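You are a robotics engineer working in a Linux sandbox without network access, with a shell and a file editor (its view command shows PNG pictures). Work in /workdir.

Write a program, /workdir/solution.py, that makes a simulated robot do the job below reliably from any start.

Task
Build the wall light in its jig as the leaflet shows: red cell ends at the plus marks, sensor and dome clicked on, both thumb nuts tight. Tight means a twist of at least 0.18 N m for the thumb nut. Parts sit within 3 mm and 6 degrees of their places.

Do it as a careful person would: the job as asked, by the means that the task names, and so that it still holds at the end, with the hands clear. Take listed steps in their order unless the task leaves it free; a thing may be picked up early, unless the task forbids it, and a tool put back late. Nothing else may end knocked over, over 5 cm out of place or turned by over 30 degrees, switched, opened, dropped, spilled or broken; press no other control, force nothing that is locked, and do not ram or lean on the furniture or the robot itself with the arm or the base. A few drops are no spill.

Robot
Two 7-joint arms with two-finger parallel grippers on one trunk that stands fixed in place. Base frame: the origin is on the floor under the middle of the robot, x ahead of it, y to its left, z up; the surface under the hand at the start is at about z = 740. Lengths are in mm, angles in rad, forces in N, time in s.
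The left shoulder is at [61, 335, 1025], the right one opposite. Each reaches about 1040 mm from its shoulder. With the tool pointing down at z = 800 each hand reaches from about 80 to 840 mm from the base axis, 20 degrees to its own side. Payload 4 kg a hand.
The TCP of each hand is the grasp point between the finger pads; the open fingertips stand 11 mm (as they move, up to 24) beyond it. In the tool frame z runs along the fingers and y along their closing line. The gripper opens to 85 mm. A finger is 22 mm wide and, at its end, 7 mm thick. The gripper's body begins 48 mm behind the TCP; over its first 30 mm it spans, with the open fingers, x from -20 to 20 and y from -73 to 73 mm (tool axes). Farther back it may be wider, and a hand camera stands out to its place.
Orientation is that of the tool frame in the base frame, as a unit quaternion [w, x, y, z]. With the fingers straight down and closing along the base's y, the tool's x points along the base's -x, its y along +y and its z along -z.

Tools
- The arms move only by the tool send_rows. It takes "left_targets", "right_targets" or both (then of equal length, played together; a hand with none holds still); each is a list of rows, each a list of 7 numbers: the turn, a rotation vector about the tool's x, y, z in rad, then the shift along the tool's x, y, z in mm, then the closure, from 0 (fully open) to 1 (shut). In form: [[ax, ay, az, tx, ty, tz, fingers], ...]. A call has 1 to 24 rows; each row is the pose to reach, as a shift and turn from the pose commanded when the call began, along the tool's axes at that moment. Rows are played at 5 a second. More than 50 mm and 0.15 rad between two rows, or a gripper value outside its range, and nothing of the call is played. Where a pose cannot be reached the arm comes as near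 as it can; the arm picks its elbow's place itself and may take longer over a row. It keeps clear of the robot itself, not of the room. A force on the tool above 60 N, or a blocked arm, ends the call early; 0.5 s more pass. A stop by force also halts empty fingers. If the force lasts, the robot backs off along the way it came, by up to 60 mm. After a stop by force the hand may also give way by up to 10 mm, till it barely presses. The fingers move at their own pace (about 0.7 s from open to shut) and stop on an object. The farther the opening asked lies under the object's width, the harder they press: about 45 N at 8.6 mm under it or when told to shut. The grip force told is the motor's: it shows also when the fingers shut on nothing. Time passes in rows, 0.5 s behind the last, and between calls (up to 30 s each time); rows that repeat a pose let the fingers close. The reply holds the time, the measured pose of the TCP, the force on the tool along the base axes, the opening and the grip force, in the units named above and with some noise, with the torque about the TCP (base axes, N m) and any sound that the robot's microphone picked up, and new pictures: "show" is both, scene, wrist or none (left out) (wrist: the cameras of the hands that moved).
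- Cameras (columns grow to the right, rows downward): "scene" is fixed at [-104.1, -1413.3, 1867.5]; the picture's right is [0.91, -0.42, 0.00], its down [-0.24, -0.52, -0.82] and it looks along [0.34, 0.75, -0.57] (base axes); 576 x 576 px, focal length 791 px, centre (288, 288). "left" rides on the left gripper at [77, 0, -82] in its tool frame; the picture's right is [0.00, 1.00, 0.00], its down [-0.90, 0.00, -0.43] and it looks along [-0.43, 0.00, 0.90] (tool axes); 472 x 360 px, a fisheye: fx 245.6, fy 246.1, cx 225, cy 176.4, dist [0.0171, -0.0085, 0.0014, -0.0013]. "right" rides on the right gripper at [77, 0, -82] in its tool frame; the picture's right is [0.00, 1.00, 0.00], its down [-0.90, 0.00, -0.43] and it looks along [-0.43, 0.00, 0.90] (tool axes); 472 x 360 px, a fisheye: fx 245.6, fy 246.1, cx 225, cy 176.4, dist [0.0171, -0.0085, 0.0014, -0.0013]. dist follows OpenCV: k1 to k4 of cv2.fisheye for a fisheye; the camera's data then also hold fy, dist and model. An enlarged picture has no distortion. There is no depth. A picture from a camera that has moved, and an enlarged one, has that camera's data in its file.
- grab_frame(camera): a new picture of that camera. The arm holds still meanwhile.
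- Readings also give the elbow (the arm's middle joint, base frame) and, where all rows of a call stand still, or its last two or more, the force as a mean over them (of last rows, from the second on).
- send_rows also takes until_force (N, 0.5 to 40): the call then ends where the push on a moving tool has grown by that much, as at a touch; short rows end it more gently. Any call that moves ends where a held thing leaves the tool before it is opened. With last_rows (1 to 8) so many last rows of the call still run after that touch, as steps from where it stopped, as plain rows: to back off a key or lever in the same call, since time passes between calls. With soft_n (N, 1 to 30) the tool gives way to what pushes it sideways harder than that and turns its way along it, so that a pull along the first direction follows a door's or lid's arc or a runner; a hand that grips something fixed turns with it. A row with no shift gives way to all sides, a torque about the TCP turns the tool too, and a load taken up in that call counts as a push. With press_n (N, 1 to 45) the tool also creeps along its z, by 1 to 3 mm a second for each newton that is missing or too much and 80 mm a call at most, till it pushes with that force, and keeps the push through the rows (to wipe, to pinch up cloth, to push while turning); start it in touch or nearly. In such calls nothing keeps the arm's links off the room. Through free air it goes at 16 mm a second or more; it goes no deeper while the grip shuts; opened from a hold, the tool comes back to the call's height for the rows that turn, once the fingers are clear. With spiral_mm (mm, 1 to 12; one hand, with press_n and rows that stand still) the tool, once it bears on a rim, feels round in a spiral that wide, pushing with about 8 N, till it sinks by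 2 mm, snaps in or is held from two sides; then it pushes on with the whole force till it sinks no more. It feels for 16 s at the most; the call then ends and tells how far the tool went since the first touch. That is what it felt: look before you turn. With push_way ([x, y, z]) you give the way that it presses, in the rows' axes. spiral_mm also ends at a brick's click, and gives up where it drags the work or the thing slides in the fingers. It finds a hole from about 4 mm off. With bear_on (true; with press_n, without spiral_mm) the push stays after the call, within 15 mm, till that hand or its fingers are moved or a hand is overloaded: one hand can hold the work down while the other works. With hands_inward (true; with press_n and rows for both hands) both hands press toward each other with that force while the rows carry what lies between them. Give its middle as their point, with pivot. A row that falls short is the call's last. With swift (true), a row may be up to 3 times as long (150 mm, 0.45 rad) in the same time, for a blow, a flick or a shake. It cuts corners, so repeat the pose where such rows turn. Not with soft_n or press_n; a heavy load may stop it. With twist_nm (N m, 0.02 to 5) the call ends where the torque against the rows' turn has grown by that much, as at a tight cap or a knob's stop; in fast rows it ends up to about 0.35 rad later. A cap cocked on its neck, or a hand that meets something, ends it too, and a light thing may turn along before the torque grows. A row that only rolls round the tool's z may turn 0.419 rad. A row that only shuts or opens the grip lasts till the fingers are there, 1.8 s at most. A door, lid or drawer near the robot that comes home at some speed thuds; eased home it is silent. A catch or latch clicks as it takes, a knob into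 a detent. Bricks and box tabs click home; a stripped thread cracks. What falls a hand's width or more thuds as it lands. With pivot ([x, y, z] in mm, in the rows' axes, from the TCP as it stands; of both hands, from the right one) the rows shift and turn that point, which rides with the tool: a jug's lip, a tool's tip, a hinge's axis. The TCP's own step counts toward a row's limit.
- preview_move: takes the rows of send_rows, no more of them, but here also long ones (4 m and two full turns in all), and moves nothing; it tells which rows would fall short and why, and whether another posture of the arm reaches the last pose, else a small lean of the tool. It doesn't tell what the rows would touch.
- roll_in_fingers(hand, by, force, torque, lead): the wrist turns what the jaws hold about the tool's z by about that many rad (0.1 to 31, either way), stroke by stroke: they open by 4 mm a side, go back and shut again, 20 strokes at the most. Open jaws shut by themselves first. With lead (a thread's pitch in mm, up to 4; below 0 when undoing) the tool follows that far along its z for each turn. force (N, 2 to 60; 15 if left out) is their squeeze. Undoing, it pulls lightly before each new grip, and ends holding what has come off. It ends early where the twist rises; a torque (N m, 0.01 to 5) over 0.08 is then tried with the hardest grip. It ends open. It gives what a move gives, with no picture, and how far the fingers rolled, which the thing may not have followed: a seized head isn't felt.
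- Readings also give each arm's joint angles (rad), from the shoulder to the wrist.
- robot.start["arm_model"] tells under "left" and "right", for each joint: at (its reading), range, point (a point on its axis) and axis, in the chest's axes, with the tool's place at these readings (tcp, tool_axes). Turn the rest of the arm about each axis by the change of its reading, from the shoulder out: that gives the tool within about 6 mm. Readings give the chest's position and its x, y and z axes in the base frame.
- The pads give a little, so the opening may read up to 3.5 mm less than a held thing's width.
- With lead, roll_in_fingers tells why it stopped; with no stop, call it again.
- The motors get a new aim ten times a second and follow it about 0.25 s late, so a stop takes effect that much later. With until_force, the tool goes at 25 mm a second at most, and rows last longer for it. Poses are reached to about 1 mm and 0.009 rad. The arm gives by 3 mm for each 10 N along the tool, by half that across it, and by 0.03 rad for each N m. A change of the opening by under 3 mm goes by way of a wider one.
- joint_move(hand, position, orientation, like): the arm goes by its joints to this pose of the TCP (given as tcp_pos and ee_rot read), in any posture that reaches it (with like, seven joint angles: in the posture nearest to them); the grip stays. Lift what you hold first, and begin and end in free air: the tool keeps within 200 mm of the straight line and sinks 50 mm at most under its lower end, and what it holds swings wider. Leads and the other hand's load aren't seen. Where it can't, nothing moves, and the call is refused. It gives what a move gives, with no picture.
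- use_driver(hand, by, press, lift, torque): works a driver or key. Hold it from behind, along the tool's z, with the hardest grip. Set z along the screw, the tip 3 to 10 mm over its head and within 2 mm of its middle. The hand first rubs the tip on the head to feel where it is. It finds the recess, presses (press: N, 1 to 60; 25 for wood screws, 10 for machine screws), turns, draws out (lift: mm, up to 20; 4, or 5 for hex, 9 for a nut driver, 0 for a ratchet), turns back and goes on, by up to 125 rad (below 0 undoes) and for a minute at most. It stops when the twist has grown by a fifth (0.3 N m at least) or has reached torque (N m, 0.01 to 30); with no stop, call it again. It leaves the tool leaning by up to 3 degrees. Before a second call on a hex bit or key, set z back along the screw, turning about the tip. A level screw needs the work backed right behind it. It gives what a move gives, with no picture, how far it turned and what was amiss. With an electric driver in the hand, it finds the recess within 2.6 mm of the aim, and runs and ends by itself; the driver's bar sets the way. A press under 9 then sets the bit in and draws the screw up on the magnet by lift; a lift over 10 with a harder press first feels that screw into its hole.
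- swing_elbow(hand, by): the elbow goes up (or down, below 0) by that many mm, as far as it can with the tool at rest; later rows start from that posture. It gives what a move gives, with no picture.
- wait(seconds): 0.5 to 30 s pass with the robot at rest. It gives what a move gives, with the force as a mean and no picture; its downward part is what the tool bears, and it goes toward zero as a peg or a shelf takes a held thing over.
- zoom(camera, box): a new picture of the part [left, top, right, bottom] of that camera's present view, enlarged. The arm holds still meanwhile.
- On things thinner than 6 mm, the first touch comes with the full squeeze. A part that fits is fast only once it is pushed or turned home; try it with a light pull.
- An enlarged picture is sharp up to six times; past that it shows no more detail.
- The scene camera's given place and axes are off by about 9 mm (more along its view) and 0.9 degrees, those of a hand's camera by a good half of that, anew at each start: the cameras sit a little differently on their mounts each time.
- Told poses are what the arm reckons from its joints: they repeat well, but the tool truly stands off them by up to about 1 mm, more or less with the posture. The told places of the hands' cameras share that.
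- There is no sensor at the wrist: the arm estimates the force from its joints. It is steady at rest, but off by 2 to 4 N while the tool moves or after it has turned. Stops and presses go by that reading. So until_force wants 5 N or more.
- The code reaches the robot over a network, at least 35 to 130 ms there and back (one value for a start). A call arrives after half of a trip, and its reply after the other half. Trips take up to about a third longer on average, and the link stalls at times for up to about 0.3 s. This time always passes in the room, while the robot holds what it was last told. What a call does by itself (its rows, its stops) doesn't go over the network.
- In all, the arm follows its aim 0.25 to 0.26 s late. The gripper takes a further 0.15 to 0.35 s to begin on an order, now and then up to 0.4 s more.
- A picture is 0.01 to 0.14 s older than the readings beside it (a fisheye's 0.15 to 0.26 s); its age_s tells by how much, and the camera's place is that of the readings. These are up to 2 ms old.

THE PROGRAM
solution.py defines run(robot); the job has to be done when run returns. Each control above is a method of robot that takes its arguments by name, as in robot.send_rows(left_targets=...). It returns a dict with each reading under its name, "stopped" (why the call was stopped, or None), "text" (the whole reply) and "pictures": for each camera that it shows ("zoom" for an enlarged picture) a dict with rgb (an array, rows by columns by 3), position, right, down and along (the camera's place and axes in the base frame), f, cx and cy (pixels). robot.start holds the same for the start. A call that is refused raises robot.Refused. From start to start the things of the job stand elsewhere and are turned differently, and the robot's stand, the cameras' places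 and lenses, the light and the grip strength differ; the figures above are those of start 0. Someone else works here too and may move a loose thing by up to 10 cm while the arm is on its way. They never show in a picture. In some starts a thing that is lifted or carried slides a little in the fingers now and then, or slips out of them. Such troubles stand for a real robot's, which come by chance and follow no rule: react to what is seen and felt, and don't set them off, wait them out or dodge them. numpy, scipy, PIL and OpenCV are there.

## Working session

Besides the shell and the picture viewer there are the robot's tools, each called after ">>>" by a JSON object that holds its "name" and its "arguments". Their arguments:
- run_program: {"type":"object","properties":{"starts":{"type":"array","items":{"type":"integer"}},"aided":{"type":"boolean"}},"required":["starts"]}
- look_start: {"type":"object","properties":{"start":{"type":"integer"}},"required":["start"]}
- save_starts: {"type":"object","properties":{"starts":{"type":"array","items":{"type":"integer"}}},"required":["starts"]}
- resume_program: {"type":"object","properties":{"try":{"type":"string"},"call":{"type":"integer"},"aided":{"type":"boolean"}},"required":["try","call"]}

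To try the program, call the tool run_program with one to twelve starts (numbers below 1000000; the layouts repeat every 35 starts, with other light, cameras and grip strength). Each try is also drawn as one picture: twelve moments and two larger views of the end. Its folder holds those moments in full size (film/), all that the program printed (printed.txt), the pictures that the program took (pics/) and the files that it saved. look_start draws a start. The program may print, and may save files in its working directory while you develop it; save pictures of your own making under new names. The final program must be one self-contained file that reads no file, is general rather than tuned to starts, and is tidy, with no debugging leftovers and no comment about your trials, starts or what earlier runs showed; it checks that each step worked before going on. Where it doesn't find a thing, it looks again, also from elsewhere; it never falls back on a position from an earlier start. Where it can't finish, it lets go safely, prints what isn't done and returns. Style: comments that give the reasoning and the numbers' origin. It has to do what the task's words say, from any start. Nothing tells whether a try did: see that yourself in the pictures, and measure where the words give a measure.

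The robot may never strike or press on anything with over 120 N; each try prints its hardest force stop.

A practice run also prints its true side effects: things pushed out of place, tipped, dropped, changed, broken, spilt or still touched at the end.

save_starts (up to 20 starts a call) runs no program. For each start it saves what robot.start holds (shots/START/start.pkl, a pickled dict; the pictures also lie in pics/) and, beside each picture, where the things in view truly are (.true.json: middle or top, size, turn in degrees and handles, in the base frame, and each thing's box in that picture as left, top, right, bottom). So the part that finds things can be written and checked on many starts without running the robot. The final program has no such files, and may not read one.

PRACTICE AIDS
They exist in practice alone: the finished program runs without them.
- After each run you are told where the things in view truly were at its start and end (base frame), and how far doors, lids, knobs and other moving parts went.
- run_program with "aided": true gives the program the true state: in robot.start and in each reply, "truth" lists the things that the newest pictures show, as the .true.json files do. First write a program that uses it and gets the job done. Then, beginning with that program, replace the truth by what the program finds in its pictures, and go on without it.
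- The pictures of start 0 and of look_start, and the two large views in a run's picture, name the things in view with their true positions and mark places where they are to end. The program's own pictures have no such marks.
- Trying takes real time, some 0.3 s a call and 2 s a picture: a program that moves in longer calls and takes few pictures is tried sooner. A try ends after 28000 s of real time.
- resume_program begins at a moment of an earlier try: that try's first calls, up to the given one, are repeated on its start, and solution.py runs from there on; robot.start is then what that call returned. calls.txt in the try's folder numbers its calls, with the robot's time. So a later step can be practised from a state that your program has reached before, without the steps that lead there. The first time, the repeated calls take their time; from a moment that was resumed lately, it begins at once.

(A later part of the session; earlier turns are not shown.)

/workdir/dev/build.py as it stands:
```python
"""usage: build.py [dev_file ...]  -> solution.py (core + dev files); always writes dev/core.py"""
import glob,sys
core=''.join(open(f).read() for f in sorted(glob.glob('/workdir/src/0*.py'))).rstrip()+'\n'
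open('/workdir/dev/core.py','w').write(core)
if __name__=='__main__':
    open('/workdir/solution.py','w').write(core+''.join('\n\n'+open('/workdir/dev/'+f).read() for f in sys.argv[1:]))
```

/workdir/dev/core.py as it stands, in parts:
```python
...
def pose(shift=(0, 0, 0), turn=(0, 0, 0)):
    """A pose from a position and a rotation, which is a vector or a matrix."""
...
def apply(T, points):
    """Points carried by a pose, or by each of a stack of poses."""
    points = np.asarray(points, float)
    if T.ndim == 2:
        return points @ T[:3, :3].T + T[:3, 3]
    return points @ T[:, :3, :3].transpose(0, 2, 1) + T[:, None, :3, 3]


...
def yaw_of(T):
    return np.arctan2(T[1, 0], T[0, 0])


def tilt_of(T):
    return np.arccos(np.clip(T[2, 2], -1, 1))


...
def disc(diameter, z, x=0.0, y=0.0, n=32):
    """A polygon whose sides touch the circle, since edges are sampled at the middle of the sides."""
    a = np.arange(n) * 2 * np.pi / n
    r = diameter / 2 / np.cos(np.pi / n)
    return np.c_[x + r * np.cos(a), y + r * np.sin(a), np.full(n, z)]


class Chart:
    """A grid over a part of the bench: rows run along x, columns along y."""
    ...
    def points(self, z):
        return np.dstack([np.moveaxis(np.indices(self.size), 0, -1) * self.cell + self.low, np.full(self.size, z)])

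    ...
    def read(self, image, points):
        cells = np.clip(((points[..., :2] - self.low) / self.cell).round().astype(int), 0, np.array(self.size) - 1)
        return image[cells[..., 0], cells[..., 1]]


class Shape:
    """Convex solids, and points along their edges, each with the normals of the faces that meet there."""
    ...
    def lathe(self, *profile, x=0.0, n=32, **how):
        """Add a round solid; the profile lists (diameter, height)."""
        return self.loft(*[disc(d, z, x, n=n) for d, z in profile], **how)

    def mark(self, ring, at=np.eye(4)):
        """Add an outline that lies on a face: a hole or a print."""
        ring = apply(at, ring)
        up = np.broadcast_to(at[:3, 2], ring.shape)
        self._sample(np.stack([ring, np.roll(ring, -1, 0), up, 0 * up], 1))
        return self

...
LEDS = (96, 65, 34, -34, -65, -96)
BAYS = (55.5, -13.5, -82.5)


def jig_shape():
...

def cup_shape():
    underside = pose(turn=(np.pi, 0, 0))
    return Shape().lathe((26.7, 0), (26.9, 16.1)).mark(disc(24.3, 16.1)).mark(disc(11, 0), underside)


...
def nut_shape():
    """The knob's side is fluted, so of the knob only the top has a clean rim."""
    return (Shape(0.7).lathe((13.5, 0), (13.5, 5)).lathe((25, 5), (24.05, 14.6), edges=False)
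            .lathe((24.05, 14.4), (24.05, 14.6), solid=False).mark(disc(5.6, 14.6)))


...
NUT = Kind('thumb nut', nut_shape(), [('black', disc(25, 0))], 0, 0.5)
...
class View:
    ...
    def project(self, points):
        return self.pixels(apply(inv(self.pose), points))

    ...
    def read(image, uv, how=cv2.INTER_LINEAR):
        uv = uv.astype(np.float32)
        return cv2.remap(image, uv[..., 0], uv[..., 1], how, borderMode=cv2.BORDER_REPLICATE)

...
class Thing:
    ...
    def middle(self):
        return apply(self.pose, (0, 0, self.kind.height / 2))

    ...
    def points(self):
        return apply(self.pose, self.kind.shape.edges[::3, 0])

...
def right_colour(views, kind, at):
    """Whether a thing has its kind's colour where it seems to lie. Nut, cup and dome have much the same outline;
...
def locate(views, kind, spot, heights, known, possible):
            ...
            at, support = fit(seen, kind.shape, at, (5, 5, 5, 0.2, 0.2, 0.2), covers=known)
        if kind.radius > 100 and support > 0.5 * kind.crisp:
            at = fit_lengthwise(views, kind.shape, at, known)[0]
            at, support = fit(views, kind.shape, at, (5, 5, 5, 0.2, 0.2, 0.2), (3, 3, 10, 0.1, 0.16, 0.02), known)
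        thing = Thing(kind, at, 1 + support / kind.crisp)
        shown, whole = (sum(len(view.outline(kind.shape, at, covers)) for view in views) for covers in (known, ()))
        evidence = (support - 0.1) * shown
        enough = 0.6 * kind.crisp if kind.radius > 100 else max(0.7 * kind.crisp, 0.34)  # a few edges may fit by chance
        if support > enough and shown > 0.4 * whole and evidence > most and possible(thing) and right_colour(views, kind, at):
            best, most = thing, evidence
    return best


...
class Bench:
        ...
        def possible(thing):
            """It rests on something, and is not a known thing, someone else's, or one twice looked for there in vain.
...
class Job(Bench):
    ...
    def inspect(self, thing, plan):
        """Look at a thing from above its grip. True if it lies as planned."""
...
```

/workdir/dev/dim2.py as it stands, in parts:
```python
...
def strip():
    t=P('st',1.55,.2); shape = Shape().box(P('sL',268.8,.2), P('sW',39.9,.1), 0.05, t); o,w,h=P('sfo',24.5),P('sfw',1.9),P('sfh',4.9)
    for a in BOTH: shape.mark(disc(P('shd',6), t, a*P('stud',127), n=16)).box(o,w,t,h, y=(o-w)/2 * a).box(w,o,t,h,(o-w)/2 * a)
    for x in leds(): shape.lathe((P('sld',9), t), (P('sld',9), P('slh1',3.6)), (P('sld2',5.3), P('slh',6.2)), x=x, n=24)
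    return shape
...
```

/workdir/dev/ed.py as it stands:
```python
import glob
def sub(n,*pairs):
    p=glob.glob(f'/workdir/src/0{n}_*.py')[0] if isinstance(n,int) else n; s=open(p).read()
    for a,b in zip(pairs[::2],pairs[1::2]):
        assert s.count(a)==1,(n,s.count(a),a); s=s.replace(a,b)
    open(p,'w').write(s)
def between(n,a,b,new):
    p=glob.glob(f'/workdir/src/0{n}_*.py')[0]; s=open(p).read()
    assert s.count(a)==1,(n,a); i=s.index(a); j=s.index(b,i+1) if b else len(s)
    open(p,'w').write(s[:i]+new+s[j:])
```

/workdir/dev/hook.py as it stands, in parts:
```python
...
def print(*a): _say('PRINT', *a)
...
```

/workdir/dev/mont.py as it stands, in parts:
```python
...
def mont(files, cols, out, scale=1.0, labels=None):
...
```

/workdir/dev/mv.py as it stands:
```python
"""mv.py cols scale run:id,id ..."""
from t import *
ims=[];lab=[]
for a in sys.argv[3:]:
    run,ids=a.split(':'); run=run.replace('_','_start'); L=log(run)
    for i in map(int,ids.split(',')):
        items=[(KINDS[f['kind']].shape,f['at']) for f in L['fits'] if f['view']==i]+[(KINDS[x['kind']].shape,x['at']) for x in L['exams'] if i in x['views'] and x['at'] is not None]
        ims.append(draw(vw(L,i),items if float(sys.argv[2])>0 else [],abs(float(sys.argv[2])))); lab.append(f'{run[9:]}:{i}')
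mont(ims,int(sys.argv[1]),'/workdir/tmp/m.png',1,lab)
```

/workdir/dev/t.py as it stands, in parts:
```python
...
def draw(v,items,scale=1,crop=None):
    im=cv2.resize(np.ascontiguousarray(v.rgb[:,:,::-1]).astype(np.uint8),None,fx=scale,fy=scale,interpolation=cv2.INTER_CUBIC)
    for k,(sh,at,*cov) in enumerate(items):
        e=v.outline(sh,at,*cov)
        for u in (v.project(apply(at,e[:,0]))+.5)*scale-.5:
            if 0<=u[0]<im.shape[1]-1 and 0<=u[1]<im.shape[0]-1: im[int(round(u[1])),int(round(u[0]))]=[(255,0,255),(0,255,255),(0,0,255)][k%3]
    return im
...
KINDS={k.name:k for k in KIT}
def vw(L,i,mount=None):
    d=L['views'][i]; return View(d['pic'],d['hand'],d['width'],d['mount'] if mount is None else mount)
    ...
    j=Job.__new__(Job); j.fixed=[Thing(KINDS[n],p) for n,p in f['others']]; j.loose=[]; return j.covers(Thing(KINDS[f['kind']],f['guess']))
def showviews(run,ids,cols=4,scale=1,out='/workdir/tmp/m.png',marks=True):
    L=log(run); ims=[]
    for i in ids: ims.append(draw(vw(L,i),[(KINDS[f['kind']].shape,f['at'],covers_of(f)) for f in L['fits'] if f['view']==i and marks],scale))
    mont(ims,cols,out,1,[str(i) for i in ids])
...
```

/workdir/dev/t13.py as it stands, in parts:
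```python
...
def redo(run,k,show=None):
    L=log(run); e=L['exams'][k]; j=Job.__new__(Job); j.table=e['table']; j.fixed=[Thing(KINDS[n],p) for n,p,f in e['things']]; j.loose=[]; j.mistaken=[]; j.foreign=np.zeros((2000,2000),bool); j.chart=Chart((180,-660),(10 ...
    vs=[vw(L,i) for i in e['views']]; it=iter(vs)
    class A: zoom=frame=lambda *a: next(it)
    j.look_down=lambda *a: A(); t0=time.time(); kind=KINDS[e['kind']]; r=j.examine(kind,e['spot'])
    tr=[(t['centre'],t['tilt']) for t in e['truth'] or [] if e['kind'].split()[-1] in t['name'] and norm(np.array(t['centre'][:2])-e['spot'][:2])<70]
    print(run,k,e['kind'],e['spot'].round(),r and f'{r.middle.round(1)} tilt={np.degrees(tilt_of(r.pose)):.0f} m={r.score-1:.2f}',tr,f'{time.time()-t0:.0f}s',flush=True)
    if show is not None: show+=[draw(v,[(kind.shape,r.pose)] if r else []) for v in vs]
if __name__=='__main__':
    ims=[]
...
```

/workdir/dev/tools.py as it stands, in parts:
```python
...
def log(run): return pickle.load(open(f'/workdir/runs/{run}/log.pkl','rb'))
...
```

```bash
cd /workdir/dev; cat > t30.py <<'E'
"""t30.py RUN exam : candidates of locate"""
from t import *
import inspect, t13
src=inspect.getsource(core.locate).replace("        if support > enough and","        print(thing.middle.round(1),f'tilt={np.degrees(tilt_of(at)):.0f} yaw={np.degrees(yaw_of(at)):.0f} sup={support:.2f}/{enough:.2f} shown={shown}/{whole} ev={evidence:.0f}',possible(thing),right_colour(views,kind,at)); CANDS.append((evidence,at,views))\n        if support > enough and")
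core.CANDS=[]; exec(src,core.__dict__)
def go(run,k,n=2):
    core.CANDS.clear(); t13.redo(run,k); kind=KINDS[log(run)['exams'][k]['kind']]
    return [draw(v,[(kind.shape,at)]) for e,at,vs in sorted(core.CANDS,key=lambda c:-c[0])[:n] for v in vs]
if __name__=='__main__':
    mont(go(sys.argv[1],int(sys.argv[2])),4,'/workdir/tmp/m.png',1)
E
python - <<'E'
from t30 import *
under=pose(turn=(np.pi,0,0))
ims=go('031_start3',8,1)
NUT.shape=(Shape(0.7).lathe((13.5, 0), (13.5, 5)).lathe((25, 5), (24.05, 14.6)).mark(disc(5.6, 14.6)).mark(disc(5.6,0),under))
ims+=go('031_start25',6,1)
mont(ims,4,'/workdir/tmp/m.png',1)
E
```

```text
[545.1 234.  755.6] tilt=13 yaw=-3 sup=-0.01/0.42 shown=327/595 ev=-35 True True
[582.7 204.8 784.8] tilt=1 yaw=90 sup=0.41/0.42 shown=630/630 ev=192 True True
[580.4 164.8 779.3] tilt=14 yaw=95 sup=0.33/0.42 shown=447/523 ev=103 True True
[579.6 204.1 779.2] tilt=11 yaw=92 sup=0.40/0.42 shown=567/595 ev=173 True True
[578.5 207.  765.4] tilt=18 yaw=86 sup=0.26/0.42 shown=204/521 ev=32 True True
[581.1 165.8 780.5] tilt=8 yaw=93 sup=0.30/0.42 shown=554/630 ev=113 True True
[585.9 209.1 791.9] tilt=17 yaw=82 sup=0.28/0.42 shown=556/595 ev=97 True True
031_start3 8 lens [585. 205. 785.] None [([583.0, 205.0, 786.0], 0)] 8s
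[ 544.8 -189.2  751. ] tilt=8 yaw=-2 sup=0.13/0.35 shown=440/440 ev=14 True True
[ 542.2 -186.9  752.6] tilt=88 yaw=-33 sup=0.22/0.35 shown=578/578 ev=71 True True
[ 546.4 -189.8  753.2] tilt=91 yaw=9 sup=0.19/0.35 shown=578/578 ev=51 True True
[ 543.7 -188.1  751.5] tilt=154 yaw=-10 sup=0.12/0.35 shown=683/683 ev=13 True True
[ 544.9 -189.2  756.4] tilt=169 yaw=-59 sup=0.11/0.35 shown=678/678 ev=8 False True
[ 544.4 -189.5  752.8] tilt=162 yaw=-122 sup=0.13/0.35 shown=684/684 ev=19 True True
[ 543.7 -187.8  753.2] tilt=149 yaw=4 sup=0.14/0.35 shown=670/670 ev=25 True True
[ 543.7 -187.8  753. ] tilt=149 yaw=-27 sup=0.13/0.35 shown=670/670 ev=19 True True
[ 544.5 -190.3  746.8] tilt=46 yaw=106 sup=0.13/0.35 shown=440/440 ev=15 True True
[ 544.7 -188.2  752.2] tilt=177 yaw=-178 sup=0.13/0.35 shown=675/675 ev=17 True True
[ 542.4 -188.9  747.3] tilt=37 yaw=77 sup=0.14/0.35 shown=444/444 ev=16 True True
[ 544.6 -188.1  747.5] tilt=33 yaw=118 sup=0.12/0.35 shown=440/440 ev=9 True True
[ 542.2 -188.5  748. ] tilt=40 yaw=86 sup=0.14/0.35 shown=440/440 ev=17 True True
[ 544.8 -189.2  751. ] tilt=8 yaw=-2 sup=0.13/0.35 shown=440/440 ev=14 True True
[ 545.  -189.1  752.5] tilt=163 yaw=66 sup=0.12/0.35 shown=664/664 ev=13 True True
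[ 544.9 -188.9  752. ] tilt=22 yaw=116 sup=0.12/0.35 shown=444/444 ev=11 True True
[ 544.1 -189.6  750.5] tilt=28 yaw=28 sup=0.16/0.35 shown=440/440 ev=27 True True
[ 541.  -185.9  755.5] tilt=42 yaw=-22 sup=0.19/0.35 shown=463/463 ev=42 False True
[ 544.6 -189.2  751.5] tilt=15 yaw=4 sup=0.16/0.35 shown=440/440 ev=28 True True
[ 541.  -185.8  752.2] tilt=98 yaw=135 sup=0.15/0.35 shown=586/586 ev=30 True True
[ 542.8 -186.4  757.9] tilt=79 yaw=-28 sup=0.15/0.35 shown=576/576 ev=29 False True
031_start25 6 thumb nut [ 542. -187.  748.] None [] 2s
```

View /workdir/tmp/m.png

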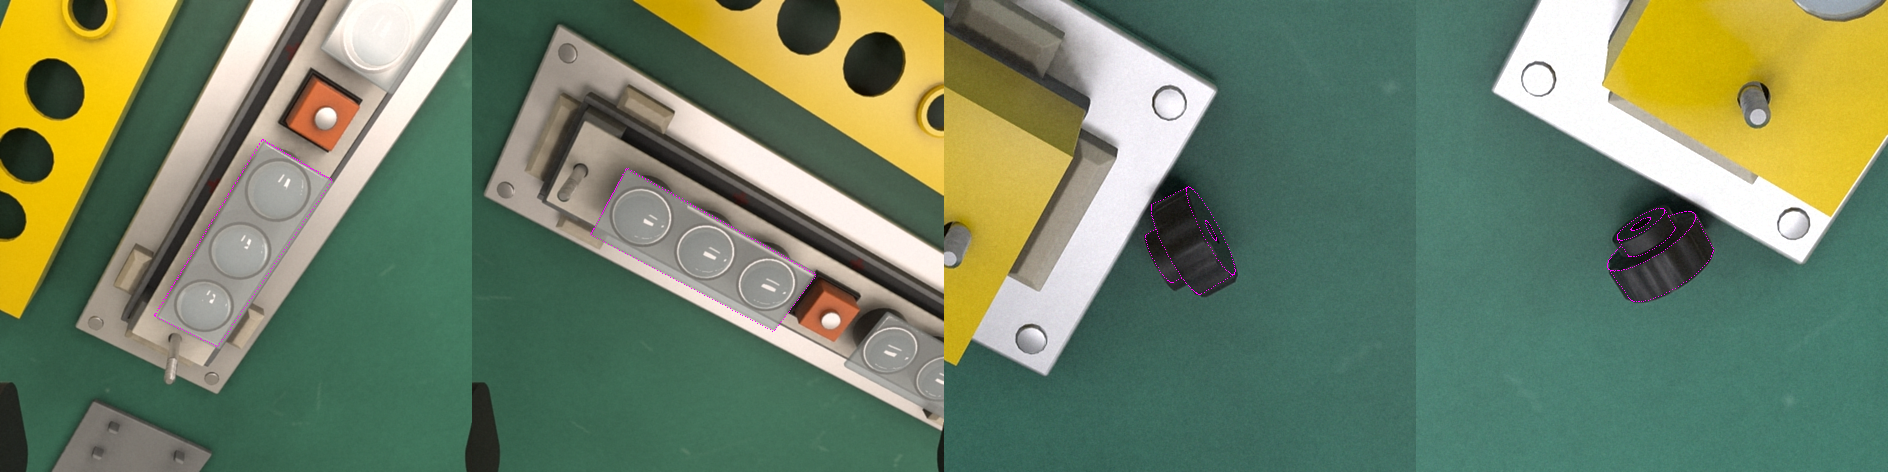

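```bash
cd /workdir/dev; python - <<'E'
from ed import *
sub(2,'''def cup_shape():
    underside = pose(turn=(np.pi, 0, 0))
    return Shape().lathe((26.7, 0), (26.9, 16.1)).mark(disc(24.3, 16.1)).mark(disc(11, 0), underside)
''','''def cup_shape():
    return Shape().lathe((26.7, 0), (26.9, 16.1)).mark(disc(24.3, 16.1)).mark(disc(11, 0), UNDERSIDE)
''',
'''BAYS = (55.5, -13.5, -82.5)
''','''BAYS = (55.5, -13.5, -82.5)
UNDERSIDE = pose(turn=(np.pi, 0, 0))
''',
'''    """The knob's side is fluted, so of the knob only the top has a clean rim."""
    return (Shape(0.7).lathe((13.5, 0), (13.5, 5)).lathe((25, 5), (24.05, 14.6), edges=False)
            .lathe((24.05, 14.4), (24.05, 14.6), solid=False).mark(disc(5.6, 14.6)))
''','''    """The knob's side is fluted, so from above only its top has a clean rim."""
    return (Shape(0.7).lathe((13.5, 0), (13.5, 5)).lathe((25, 5), (24.05, 14.6), edges=False)
            .lathe((24.05, 14.4), (24.05, 14.6), solid=False).mark(disc(5.6, 14.6))
            .mark(disc(24.6, -5), UNDERSIDE).mark(disc(5.6, 0), UNDERSIDE))
''')
E
python build.py; python t30.py 031_start25 6 | sort -t= -k6 -n | tail -4
for d in ../runs/0*; do n=$(grep -c EXAMINE $d/out.txt 2>/dev/null); [ "${n:-0}" -gt 0 ] && echo -n "${d##*/}:$n "; done; echo; grep -h "FAULT hood" ../runs/031*/out.txt; grep -h EXAMINE ../runs/031_start29/out.txt ../runs/031_start31/out.txt | grep hood | head -20
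```

```text
[ 542.8 -188.2  748. ] tilt=97 yaw=148 sup=0.24/0.35 shown=538/538 ev=74 False True
[ 554.3 -197.1  746.5] tilt=84 yaw=136 sup=0.31/0.35 shown=349/349 ev=74 False True
[ 542.4 -189.   748.3] tilt=97 yaw=143 sup=0.27/0.35 shown=541/541 ev=91 False True
[ 543.1 -187.7  747.7] tilt=97 yaw=154 sup=0.29/0.35 shown=536/536 ev=104 False True
017_start1:17 017_start18:14 017_start9:10 020_start0:3 020_start18:38 020_start21:1 020_start23:2 020_start26:9 020_start34:1 020_start6:63 020_start9:15 023_start34:1 023_start6:1 023_start9:7 024_start0:2 024_start18:13 024_start34:27 025_start1:1 025_start2:27 025_start4:14 025_start6:2 025_start9:51 026_start15:3 026_start19:1 026_start7:3 028_start16:1 028_start20:2 029_start4:22 031_start24:23 031_start25:15 031_start28:18 031_start29:10 031_start3:18 031_start30:40 031_start31:16 031_start33:8 
[313 536] FAULT hood 7/16 [593. -52. 816.] empty
[327 595] FAULT hood 11/14 [681. 188. 764.] empty
[334 600] FAULT hood 12/15 [483.  42. 771.] empty
[285 538] FAULT hood 11/11 [634.  -8. 827.] empty
[321 546] EXAMINE#4 v110 hood [705. -82. 748.] -> None cpu=15
[325 565] EXAMINE#5 v112 hood [593. -51. 816.] -> None cpu=10
[329 580] EXAMINE#6 v114 hood [583.  15. 746.] -> None cpu=11
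[335 602] EXAMINE#7 v116 hood [584. 115. 746.] -> None cpu=12
[339 618] EXAMINE#8 v118 hood [584. 215. 746.] -> None cpu=12
[350 650] EXAMINE#9 v122 hood [764. 166. 748.] -> None cpu=10
[343 614] EXAMINE#8 v121 hood [376.  62. 748.] -> None cpu=13
[353 642] EXAMINE#9 v124 hood [528.  24. 816.] -> None cpu=11
[357 658] EXAMINE#10 v126 hood [590. -13. 816.] -> None cpu=11
[361 675] EXAMINE#11 v128 hood [583.  65. 746.] -> None cpu=13
[368 700] EXAMINE#12 v130 hood [583. 165. 746.] -> None cpu=11
[374 718] EXAMINE#13 v133 hood [763. 173. 748.] -> None cpu=8
[388 746] EXAMINE#14 v138 hood [368. -32. 748.] -> None cpu=10
[400 771] EXAMINE#15 v141 hood [384. 126. 748.] -> None cpu=12
```

```bash
cd /workdir/dev; python mv.py 4 -1 031_29:109,110 031_31:120,121 031_30:99,100 031_24:108,109; grep -E "FAULT lens|EXAMINE.*lens" ../runs/031_start24/out.txt ../runs/031_start28/out.txt | cut -c1-170 | head -24
```

```text
../runs/031_start24/out.txt:[296 499] FAULT lens 9/11 [ 642. -143.  790.] empty
../runs/031_start24/out.txt:[304 510] EXAMINE#7 v107 lens [ 683. -159.  748.] -> [ 684.4 -158.8  745.4] tilt=6 m=1.01 cpu=8
../runs/031_start24/out.txt:[334 573] EXAMINE#8 v117 lens [ 650. -158.  748.] -> [ 648.5 -159.8  746.5] tilt=17 m=1.40 cpu=9
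../runs/031_start24/out.txt:[346 601] EXAMINE#9 v121 lens [ 649. -160.  745.] -> [ 648.  -159.9  745.8] tilt=25 m=1.18 cpu=7
../runs/031_start24/out.txt:[352 616] EXAMINE#10 v124 lens [533. -61. 751.] -> None cpu=10
../runs/031_start24/out.txt:[356 631] EXAMINE#11 v126 lens [ 650. -151.  748.] -> [ 647.6 -159.3  744.5] tilt=16 m=1.15 cpu=7
../runs/031_start24/out.txt:[369 657] EXAMINE#12 v130 lens [ 649. -159.  745.] -> [ 648.8 -159.6  745.6] tilt=15 m=1.20 cpu=9
../runs/031_start24/out.txt:[381 686] EXAMINE#13 v134 lens [ 649. -159.  745.] -> [ 648.7 -159.7  746.1] tilt=13 m=1.25 cpu=9
../runs/031_start24/out.txt:[393 714] EXAMINE#14 v138 lens [ 649. -160.  745.] -> [ 647.9 -159.3  744.3] tilt=17 m=1.17 cpu=8
../runs/031_start24/out.txt:[405 741] EXAMINE#15 v142 lens [ 650. -160.  745.] -> [ 648.  -159.6  745.1] tilt=26 m=1.17 cpu=8
../runs/031_start24/out.txt:[411 757] EXAMINE#16 v145 lens [533. -61. 751.] -> None cpu=10
../runs/031_start24/out.txt:[415 771] EXAMINE#17 v147 lens [ 650. -151.  748.] -> [ 648.  -158.6  744.6] tilt=17 m=1.17 cpu=8
../runs/031_start24/out.txt:[428 798] EXAMINE#18 v151 lens [ 650. -159.  745.] -> [ 649.1 -159.5  746.8] tilt=13 m=1.07 cpu=9
../runs/031_start24/out.txt:[440 827] EXAMINE#19 v155 lens [ 650. -160.  745.] -> [ 648.3 -159.6  745.1] tilt=17 m=1.09 cpu=7
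../runs/031_start24/out.txt:[453 854] EXAMINE#20 v159 lens [ 650. -160.  745.] -> [ 648.9 -159.5  746.3] tilt=18 m=1.29 cpu=8
../runs/031_start24/out.txt:[465 880] EXAMINE#21 v163 lens [ 649. -159.  745.] -> [ 649.  -159.6  745.7] tilt=14 m=1.05 cpu=8
../runs/031_start24/out.txt:[477 907] EXAMINE#22 v167 lens [ 649. -160.  745.] -> [ 648.1 -159.5  744.3] tilt=17 m=1.12 cpu=8
../runs/031_start28/out.txt:[327 557] FAULT lens 14/19 [ 630. -169.  786.] empty
../runs/031_start28/out.txt:[335 566] EXAMINE#4 v96 lens [ 629. -205.  745.] -> [ 627.  -205.2  747.2] tilt=19 m=1.17 cpu=9
../runs/031_start28/out.txt:[372 624] EXAMINE#5 v111 lens [ 632. -210.  748.] -> [ 629.4 -208.   747.6] tilt=24 m=1.17 cpu=9
../runs/031_start28/out.txt:[387 656] EXAMINE#6 v115 lens [ 631. -208.  745.] -> [ 629.6 -207.7  747.6] tilt=24 m=1.08 cpu=9
../runs/031_start28/out.txt:[400 685] EXAMINE#7 v119 lens [ 632. -209.  745.] -> [ 629.5 -208.1  748. ] tilt=24 m=1.24 cpu=10
../runs/031_start28/out.txt:[415 718] EXAMINE#8 v123 lens [ 631. -208.  745.] -> [ 630.  -208.5  749.9] tilt=28 m=1.08 cpu=8
../runs/031_start28/out.txt:[428 746] EXAMINE#9 v127 lens [ 632. -208.  745.] -> [ 629.2 -207.4  746.6] tilt=25 m=1.11 cpu=9
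```

View /workdir/tmp/m.png

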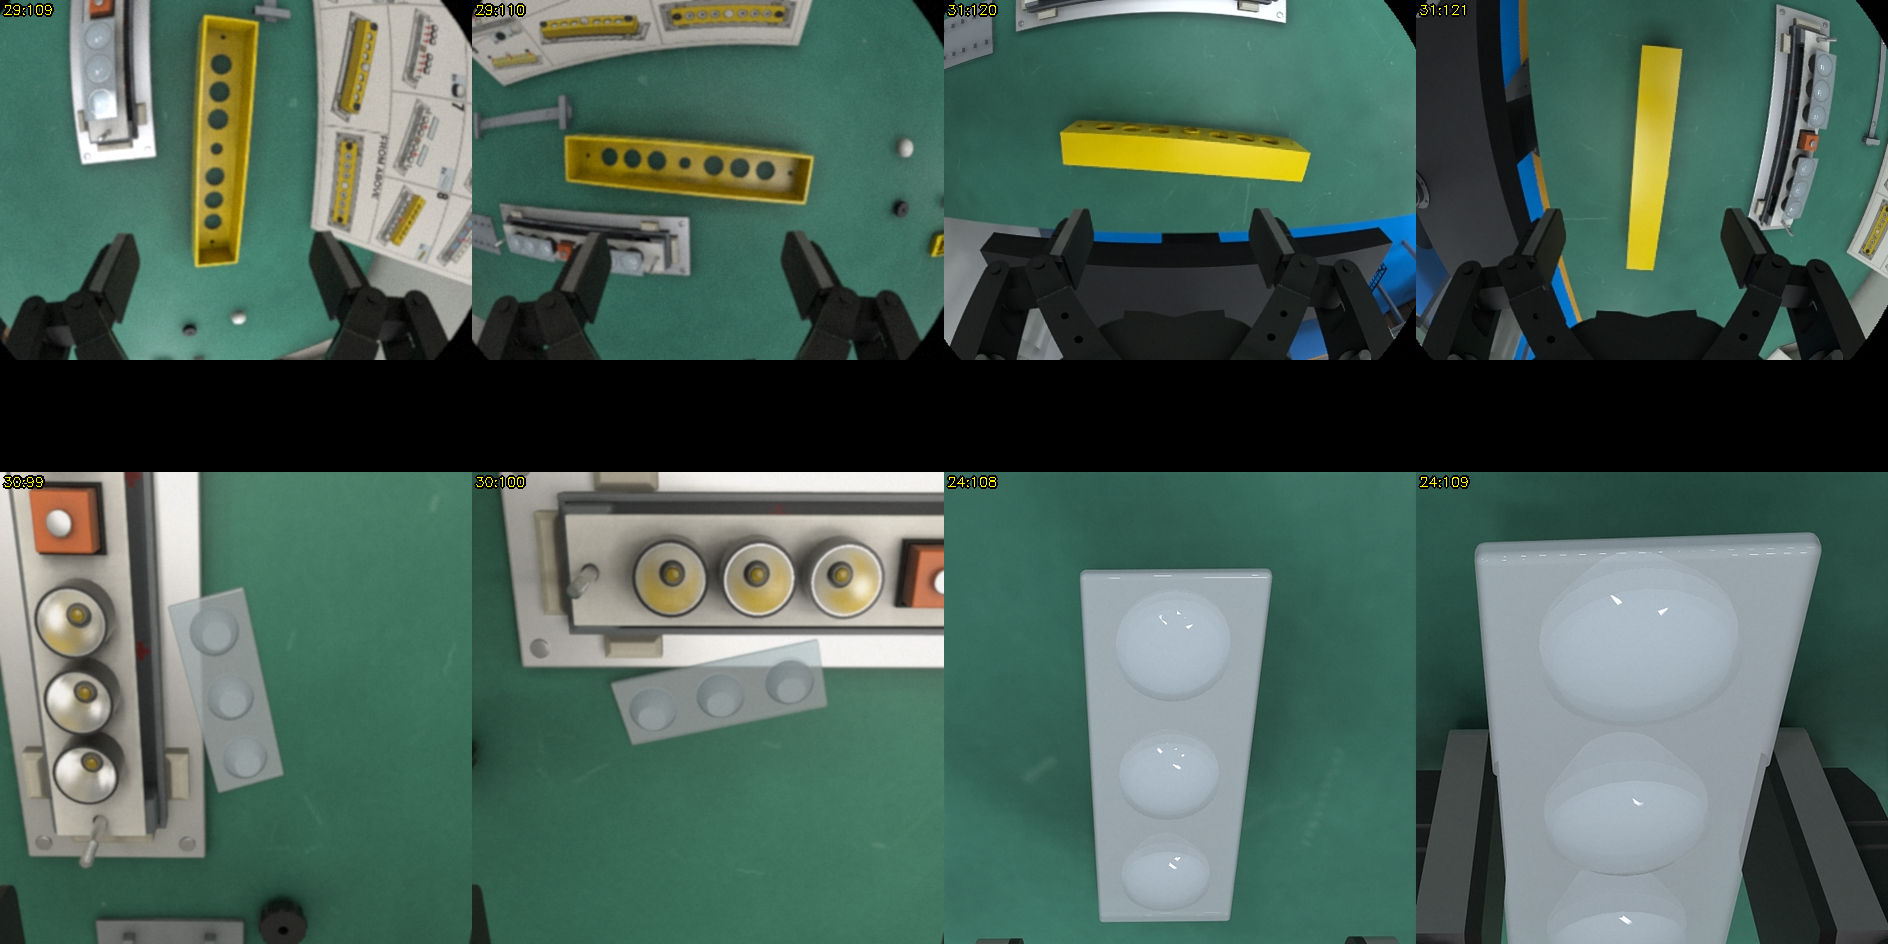

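```bash
cd /workdir/dev; grep -E "EXAMINE#(9|1[0-9]) " ../runs/031_start30/out.txt | cut -c1-150; python - <<'E'
from t import *
ims=[]
for run,k in (('031_start30',9),('031_start29',9),('031_start31',13)):
    L=log(run); e=L['exams'][k]; first=L['snaps'][min(L['snaps'])]['things']; strip=[p for n,p,f in first if n=='lamp strip'][0]; jig=[p for n,p,f in first if n=='jig'][0]
    print(strip[:3,3],np.degrees(yaw_of(strip)),jig[:3,3],np.degrees(yaw_of(jig)))
    for i in e['views']:
        v=vw(L,i); ch=Chart(np.array((-50,-150)),np.array((50,150)),1/3)
        P=ch.points(0); P=apply(strip,P[...,[1,0,2]]*(1,-1,1)); im=v.read(v.rgb,v.project(P)).astype(np.uint8)[:,:,::-1].copy()
        im[::30,::3]=(255,0,255); im[::3,::30]=(255,0,255); im[150]=(0,255,255); im[:,450]=(0,255,255); ims.append(im)
mont(ims,2,'/workdir/tmp/m.png',1)
print([t for t in L['start']['truth']])
E
```

```text
[308 567] EXAMINE#9 v107 lens [712. 138. 748.] -> [723.3  90.4 742.9] tilt=12 m=0.77 cpu=8
[346 637] EXAMINE#10 v122 lens [714. 143. 748.] -> None cpu=8
[352 652] EXAMINE#11 v125 lens [474. 107. 748.] -> [475.8 117.7 742. ] tilt=9 m=1.28 cpu=9
[366 683] EXAMINE#12 v129 lens [475. 117. 745.] -> None cpu=10
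[370 698] EXAMINE#13 v131 lens [701.  68. 748.] -> None cpu=9
[378 720] EXAMINE#14 v135 lens [712. 111. 748.] -> [706.4  93.2 752.6] tilt=46 m=0.72 cpu=8
[384 735] EXAMINE#15 v138 lens [473. 122. 748.] -> None cpu=10
[388 749] EXAMINE#16 v140 lens [532.  40. 751.] -> None cpu=9
[393 765] EXAMINE#17 v142 lens [657. -19. 748.] -> None cpu=9
[399 782] EXAMINE#18 v144 lens [709. 198. 748.] -> [721.1 188.7 748.3] tilt=4 m=0.79 cpu=7
[411 810] EXAMINE#19 v148 lens [713. 139. 748.] -> None cpu=8
[713.686 140.368 752.   ] 90.23028344336628 [531.656  39.59  745.8  ] -90.05163845194558
[765.86  190.563 752.   ] 90.18344799329343 [583.533  89.844 745.8  ] -90.14218194482508
[769.975 176.655 752.   ] 88.38583152360042 [582.584  90.357 745.8  ] -90.0455715177446
[{'name': 'back case', 'centre': [695.0, 248.0, 771.0], 'size': [280.0, 54.0, 62.0], 'yaw': -92.0, 'tilt': 0, 'foot_top_z': [740.0, 801.0]}, {'name': 'light hood', 'centre': [676.0, -61.0, 761.0], 'size': [280.0, 54.0, 41.0], 'yaw': -93.0, 'tilt': 0, 'foot_top_z': [740.0, 781.0]}, {'name': 'lamp strip', 'centre': [770.0, 176.0, 755.0], 'size': [269.0, 40.0, 6.0], 'yaw': -92.0, 'tilt': 0, 'foot_top_z': [752.0, 758.0]}, {'name': 'lithium cell', 'centre': [653.0, 387.0, 749.0], 'size': [65.0, 18.0, 18.0], 'yaw': -70.0, 'tilt': 11, 'foot_top_z': [738.0, 760.0]}, {'name': 'lithium cell', 'centre': [422.0, 331.0, 749.0], 'size': [65.0, 18.0, 18.0], 'yaw': 59.0, 'tilt': 0, 'foot_top_z': [740.0, 758.0]}, {'name': 'lithium cell', 'centre': [504.0, 246.0, 749.0], 'size': [65.0, 18.0, 18.0], 'yaw': 74.0, 'tilt': 0, 'foot_top_z': [740.0, 758.0]}, {'name': 'driver board', 'centre': [391.0, 408.0, 749.0], 'size': [26.0, 36.0, 18.0], 'yaw': -33.0, 'tilt': 0, 'foot_top_z': [740.0, 758.0]}, {'name': 'reflector cup', 'centre': [634.0, -256.0,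 748.0], 'size': [27.0, 27.0, 16.0], 'yaw': -113.0, 'tilt': 0, 'foot_top_z': [740.0, 756.0]}, {'name': 'reflector cup', 'centre': [594.0, -132.0, 748.0], 'size': [27.0, 27.0, 16.0], 'yaw': -62.0, 'tilt': 0, 'foot_top_z': [740.0, 756.0]}, {'name': 'reflector cup', 'centre': [370.0, -208.0, 748.0], 'size': [27.0, 27.0, 16.0], 'yaw': 132.0, 'tilt': 0, 'foot_top_z': [740.0, 756.0]}, {'name': 'reflector cup', 'centre': [425.0, 31.0, 748.0], 'size': [27.0, 27.0, 16.0], 'yaw': -75.0, 'tilt': 0, 'foot_top_z': [740.0, 756.0]}, {'name': 'reflector cup', 'centre': [774.0, -211.0, 748.0], 'size': [27.0, 27.0, 16.0], 'yaw': -165.0, 'tilt': 0, 'foot_top_z': [740.0, 756.0]}, {'name': 'reflector cup', 'centre': [488.0, 76.0, 748.0], 'size': [27.0, 27.0, 16.0], 'yaw': -8.0, 'tilt': 0, 'foot_top_z': [740.0, 756.0]}, {'name': 'triple lens', 'centre': [768.0, -128.0, 745.0], 'size': [92.0, 33.0, 11.0], 'yaw': -92.0, 'tilt': 0, 'foot_top_z': [740.0, 751.0]}, {'name': 'triple lens', 'centre': [567.0, -227.0, 745.0], 'size': [92.0, 33.0, 11.0], 'yaw': 83.0, 'tilt': 0, 'foot_top_z': [740.0, 751.0]}, {'name': 'sensor block', 'centre': [868.0, 349.0, 749.0], 'size': [20.0, 20.0, 18.0], 'yaw': 113.0, 'tilt': 0, 'foot_top_z': [740.0, 758.0]}]
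```

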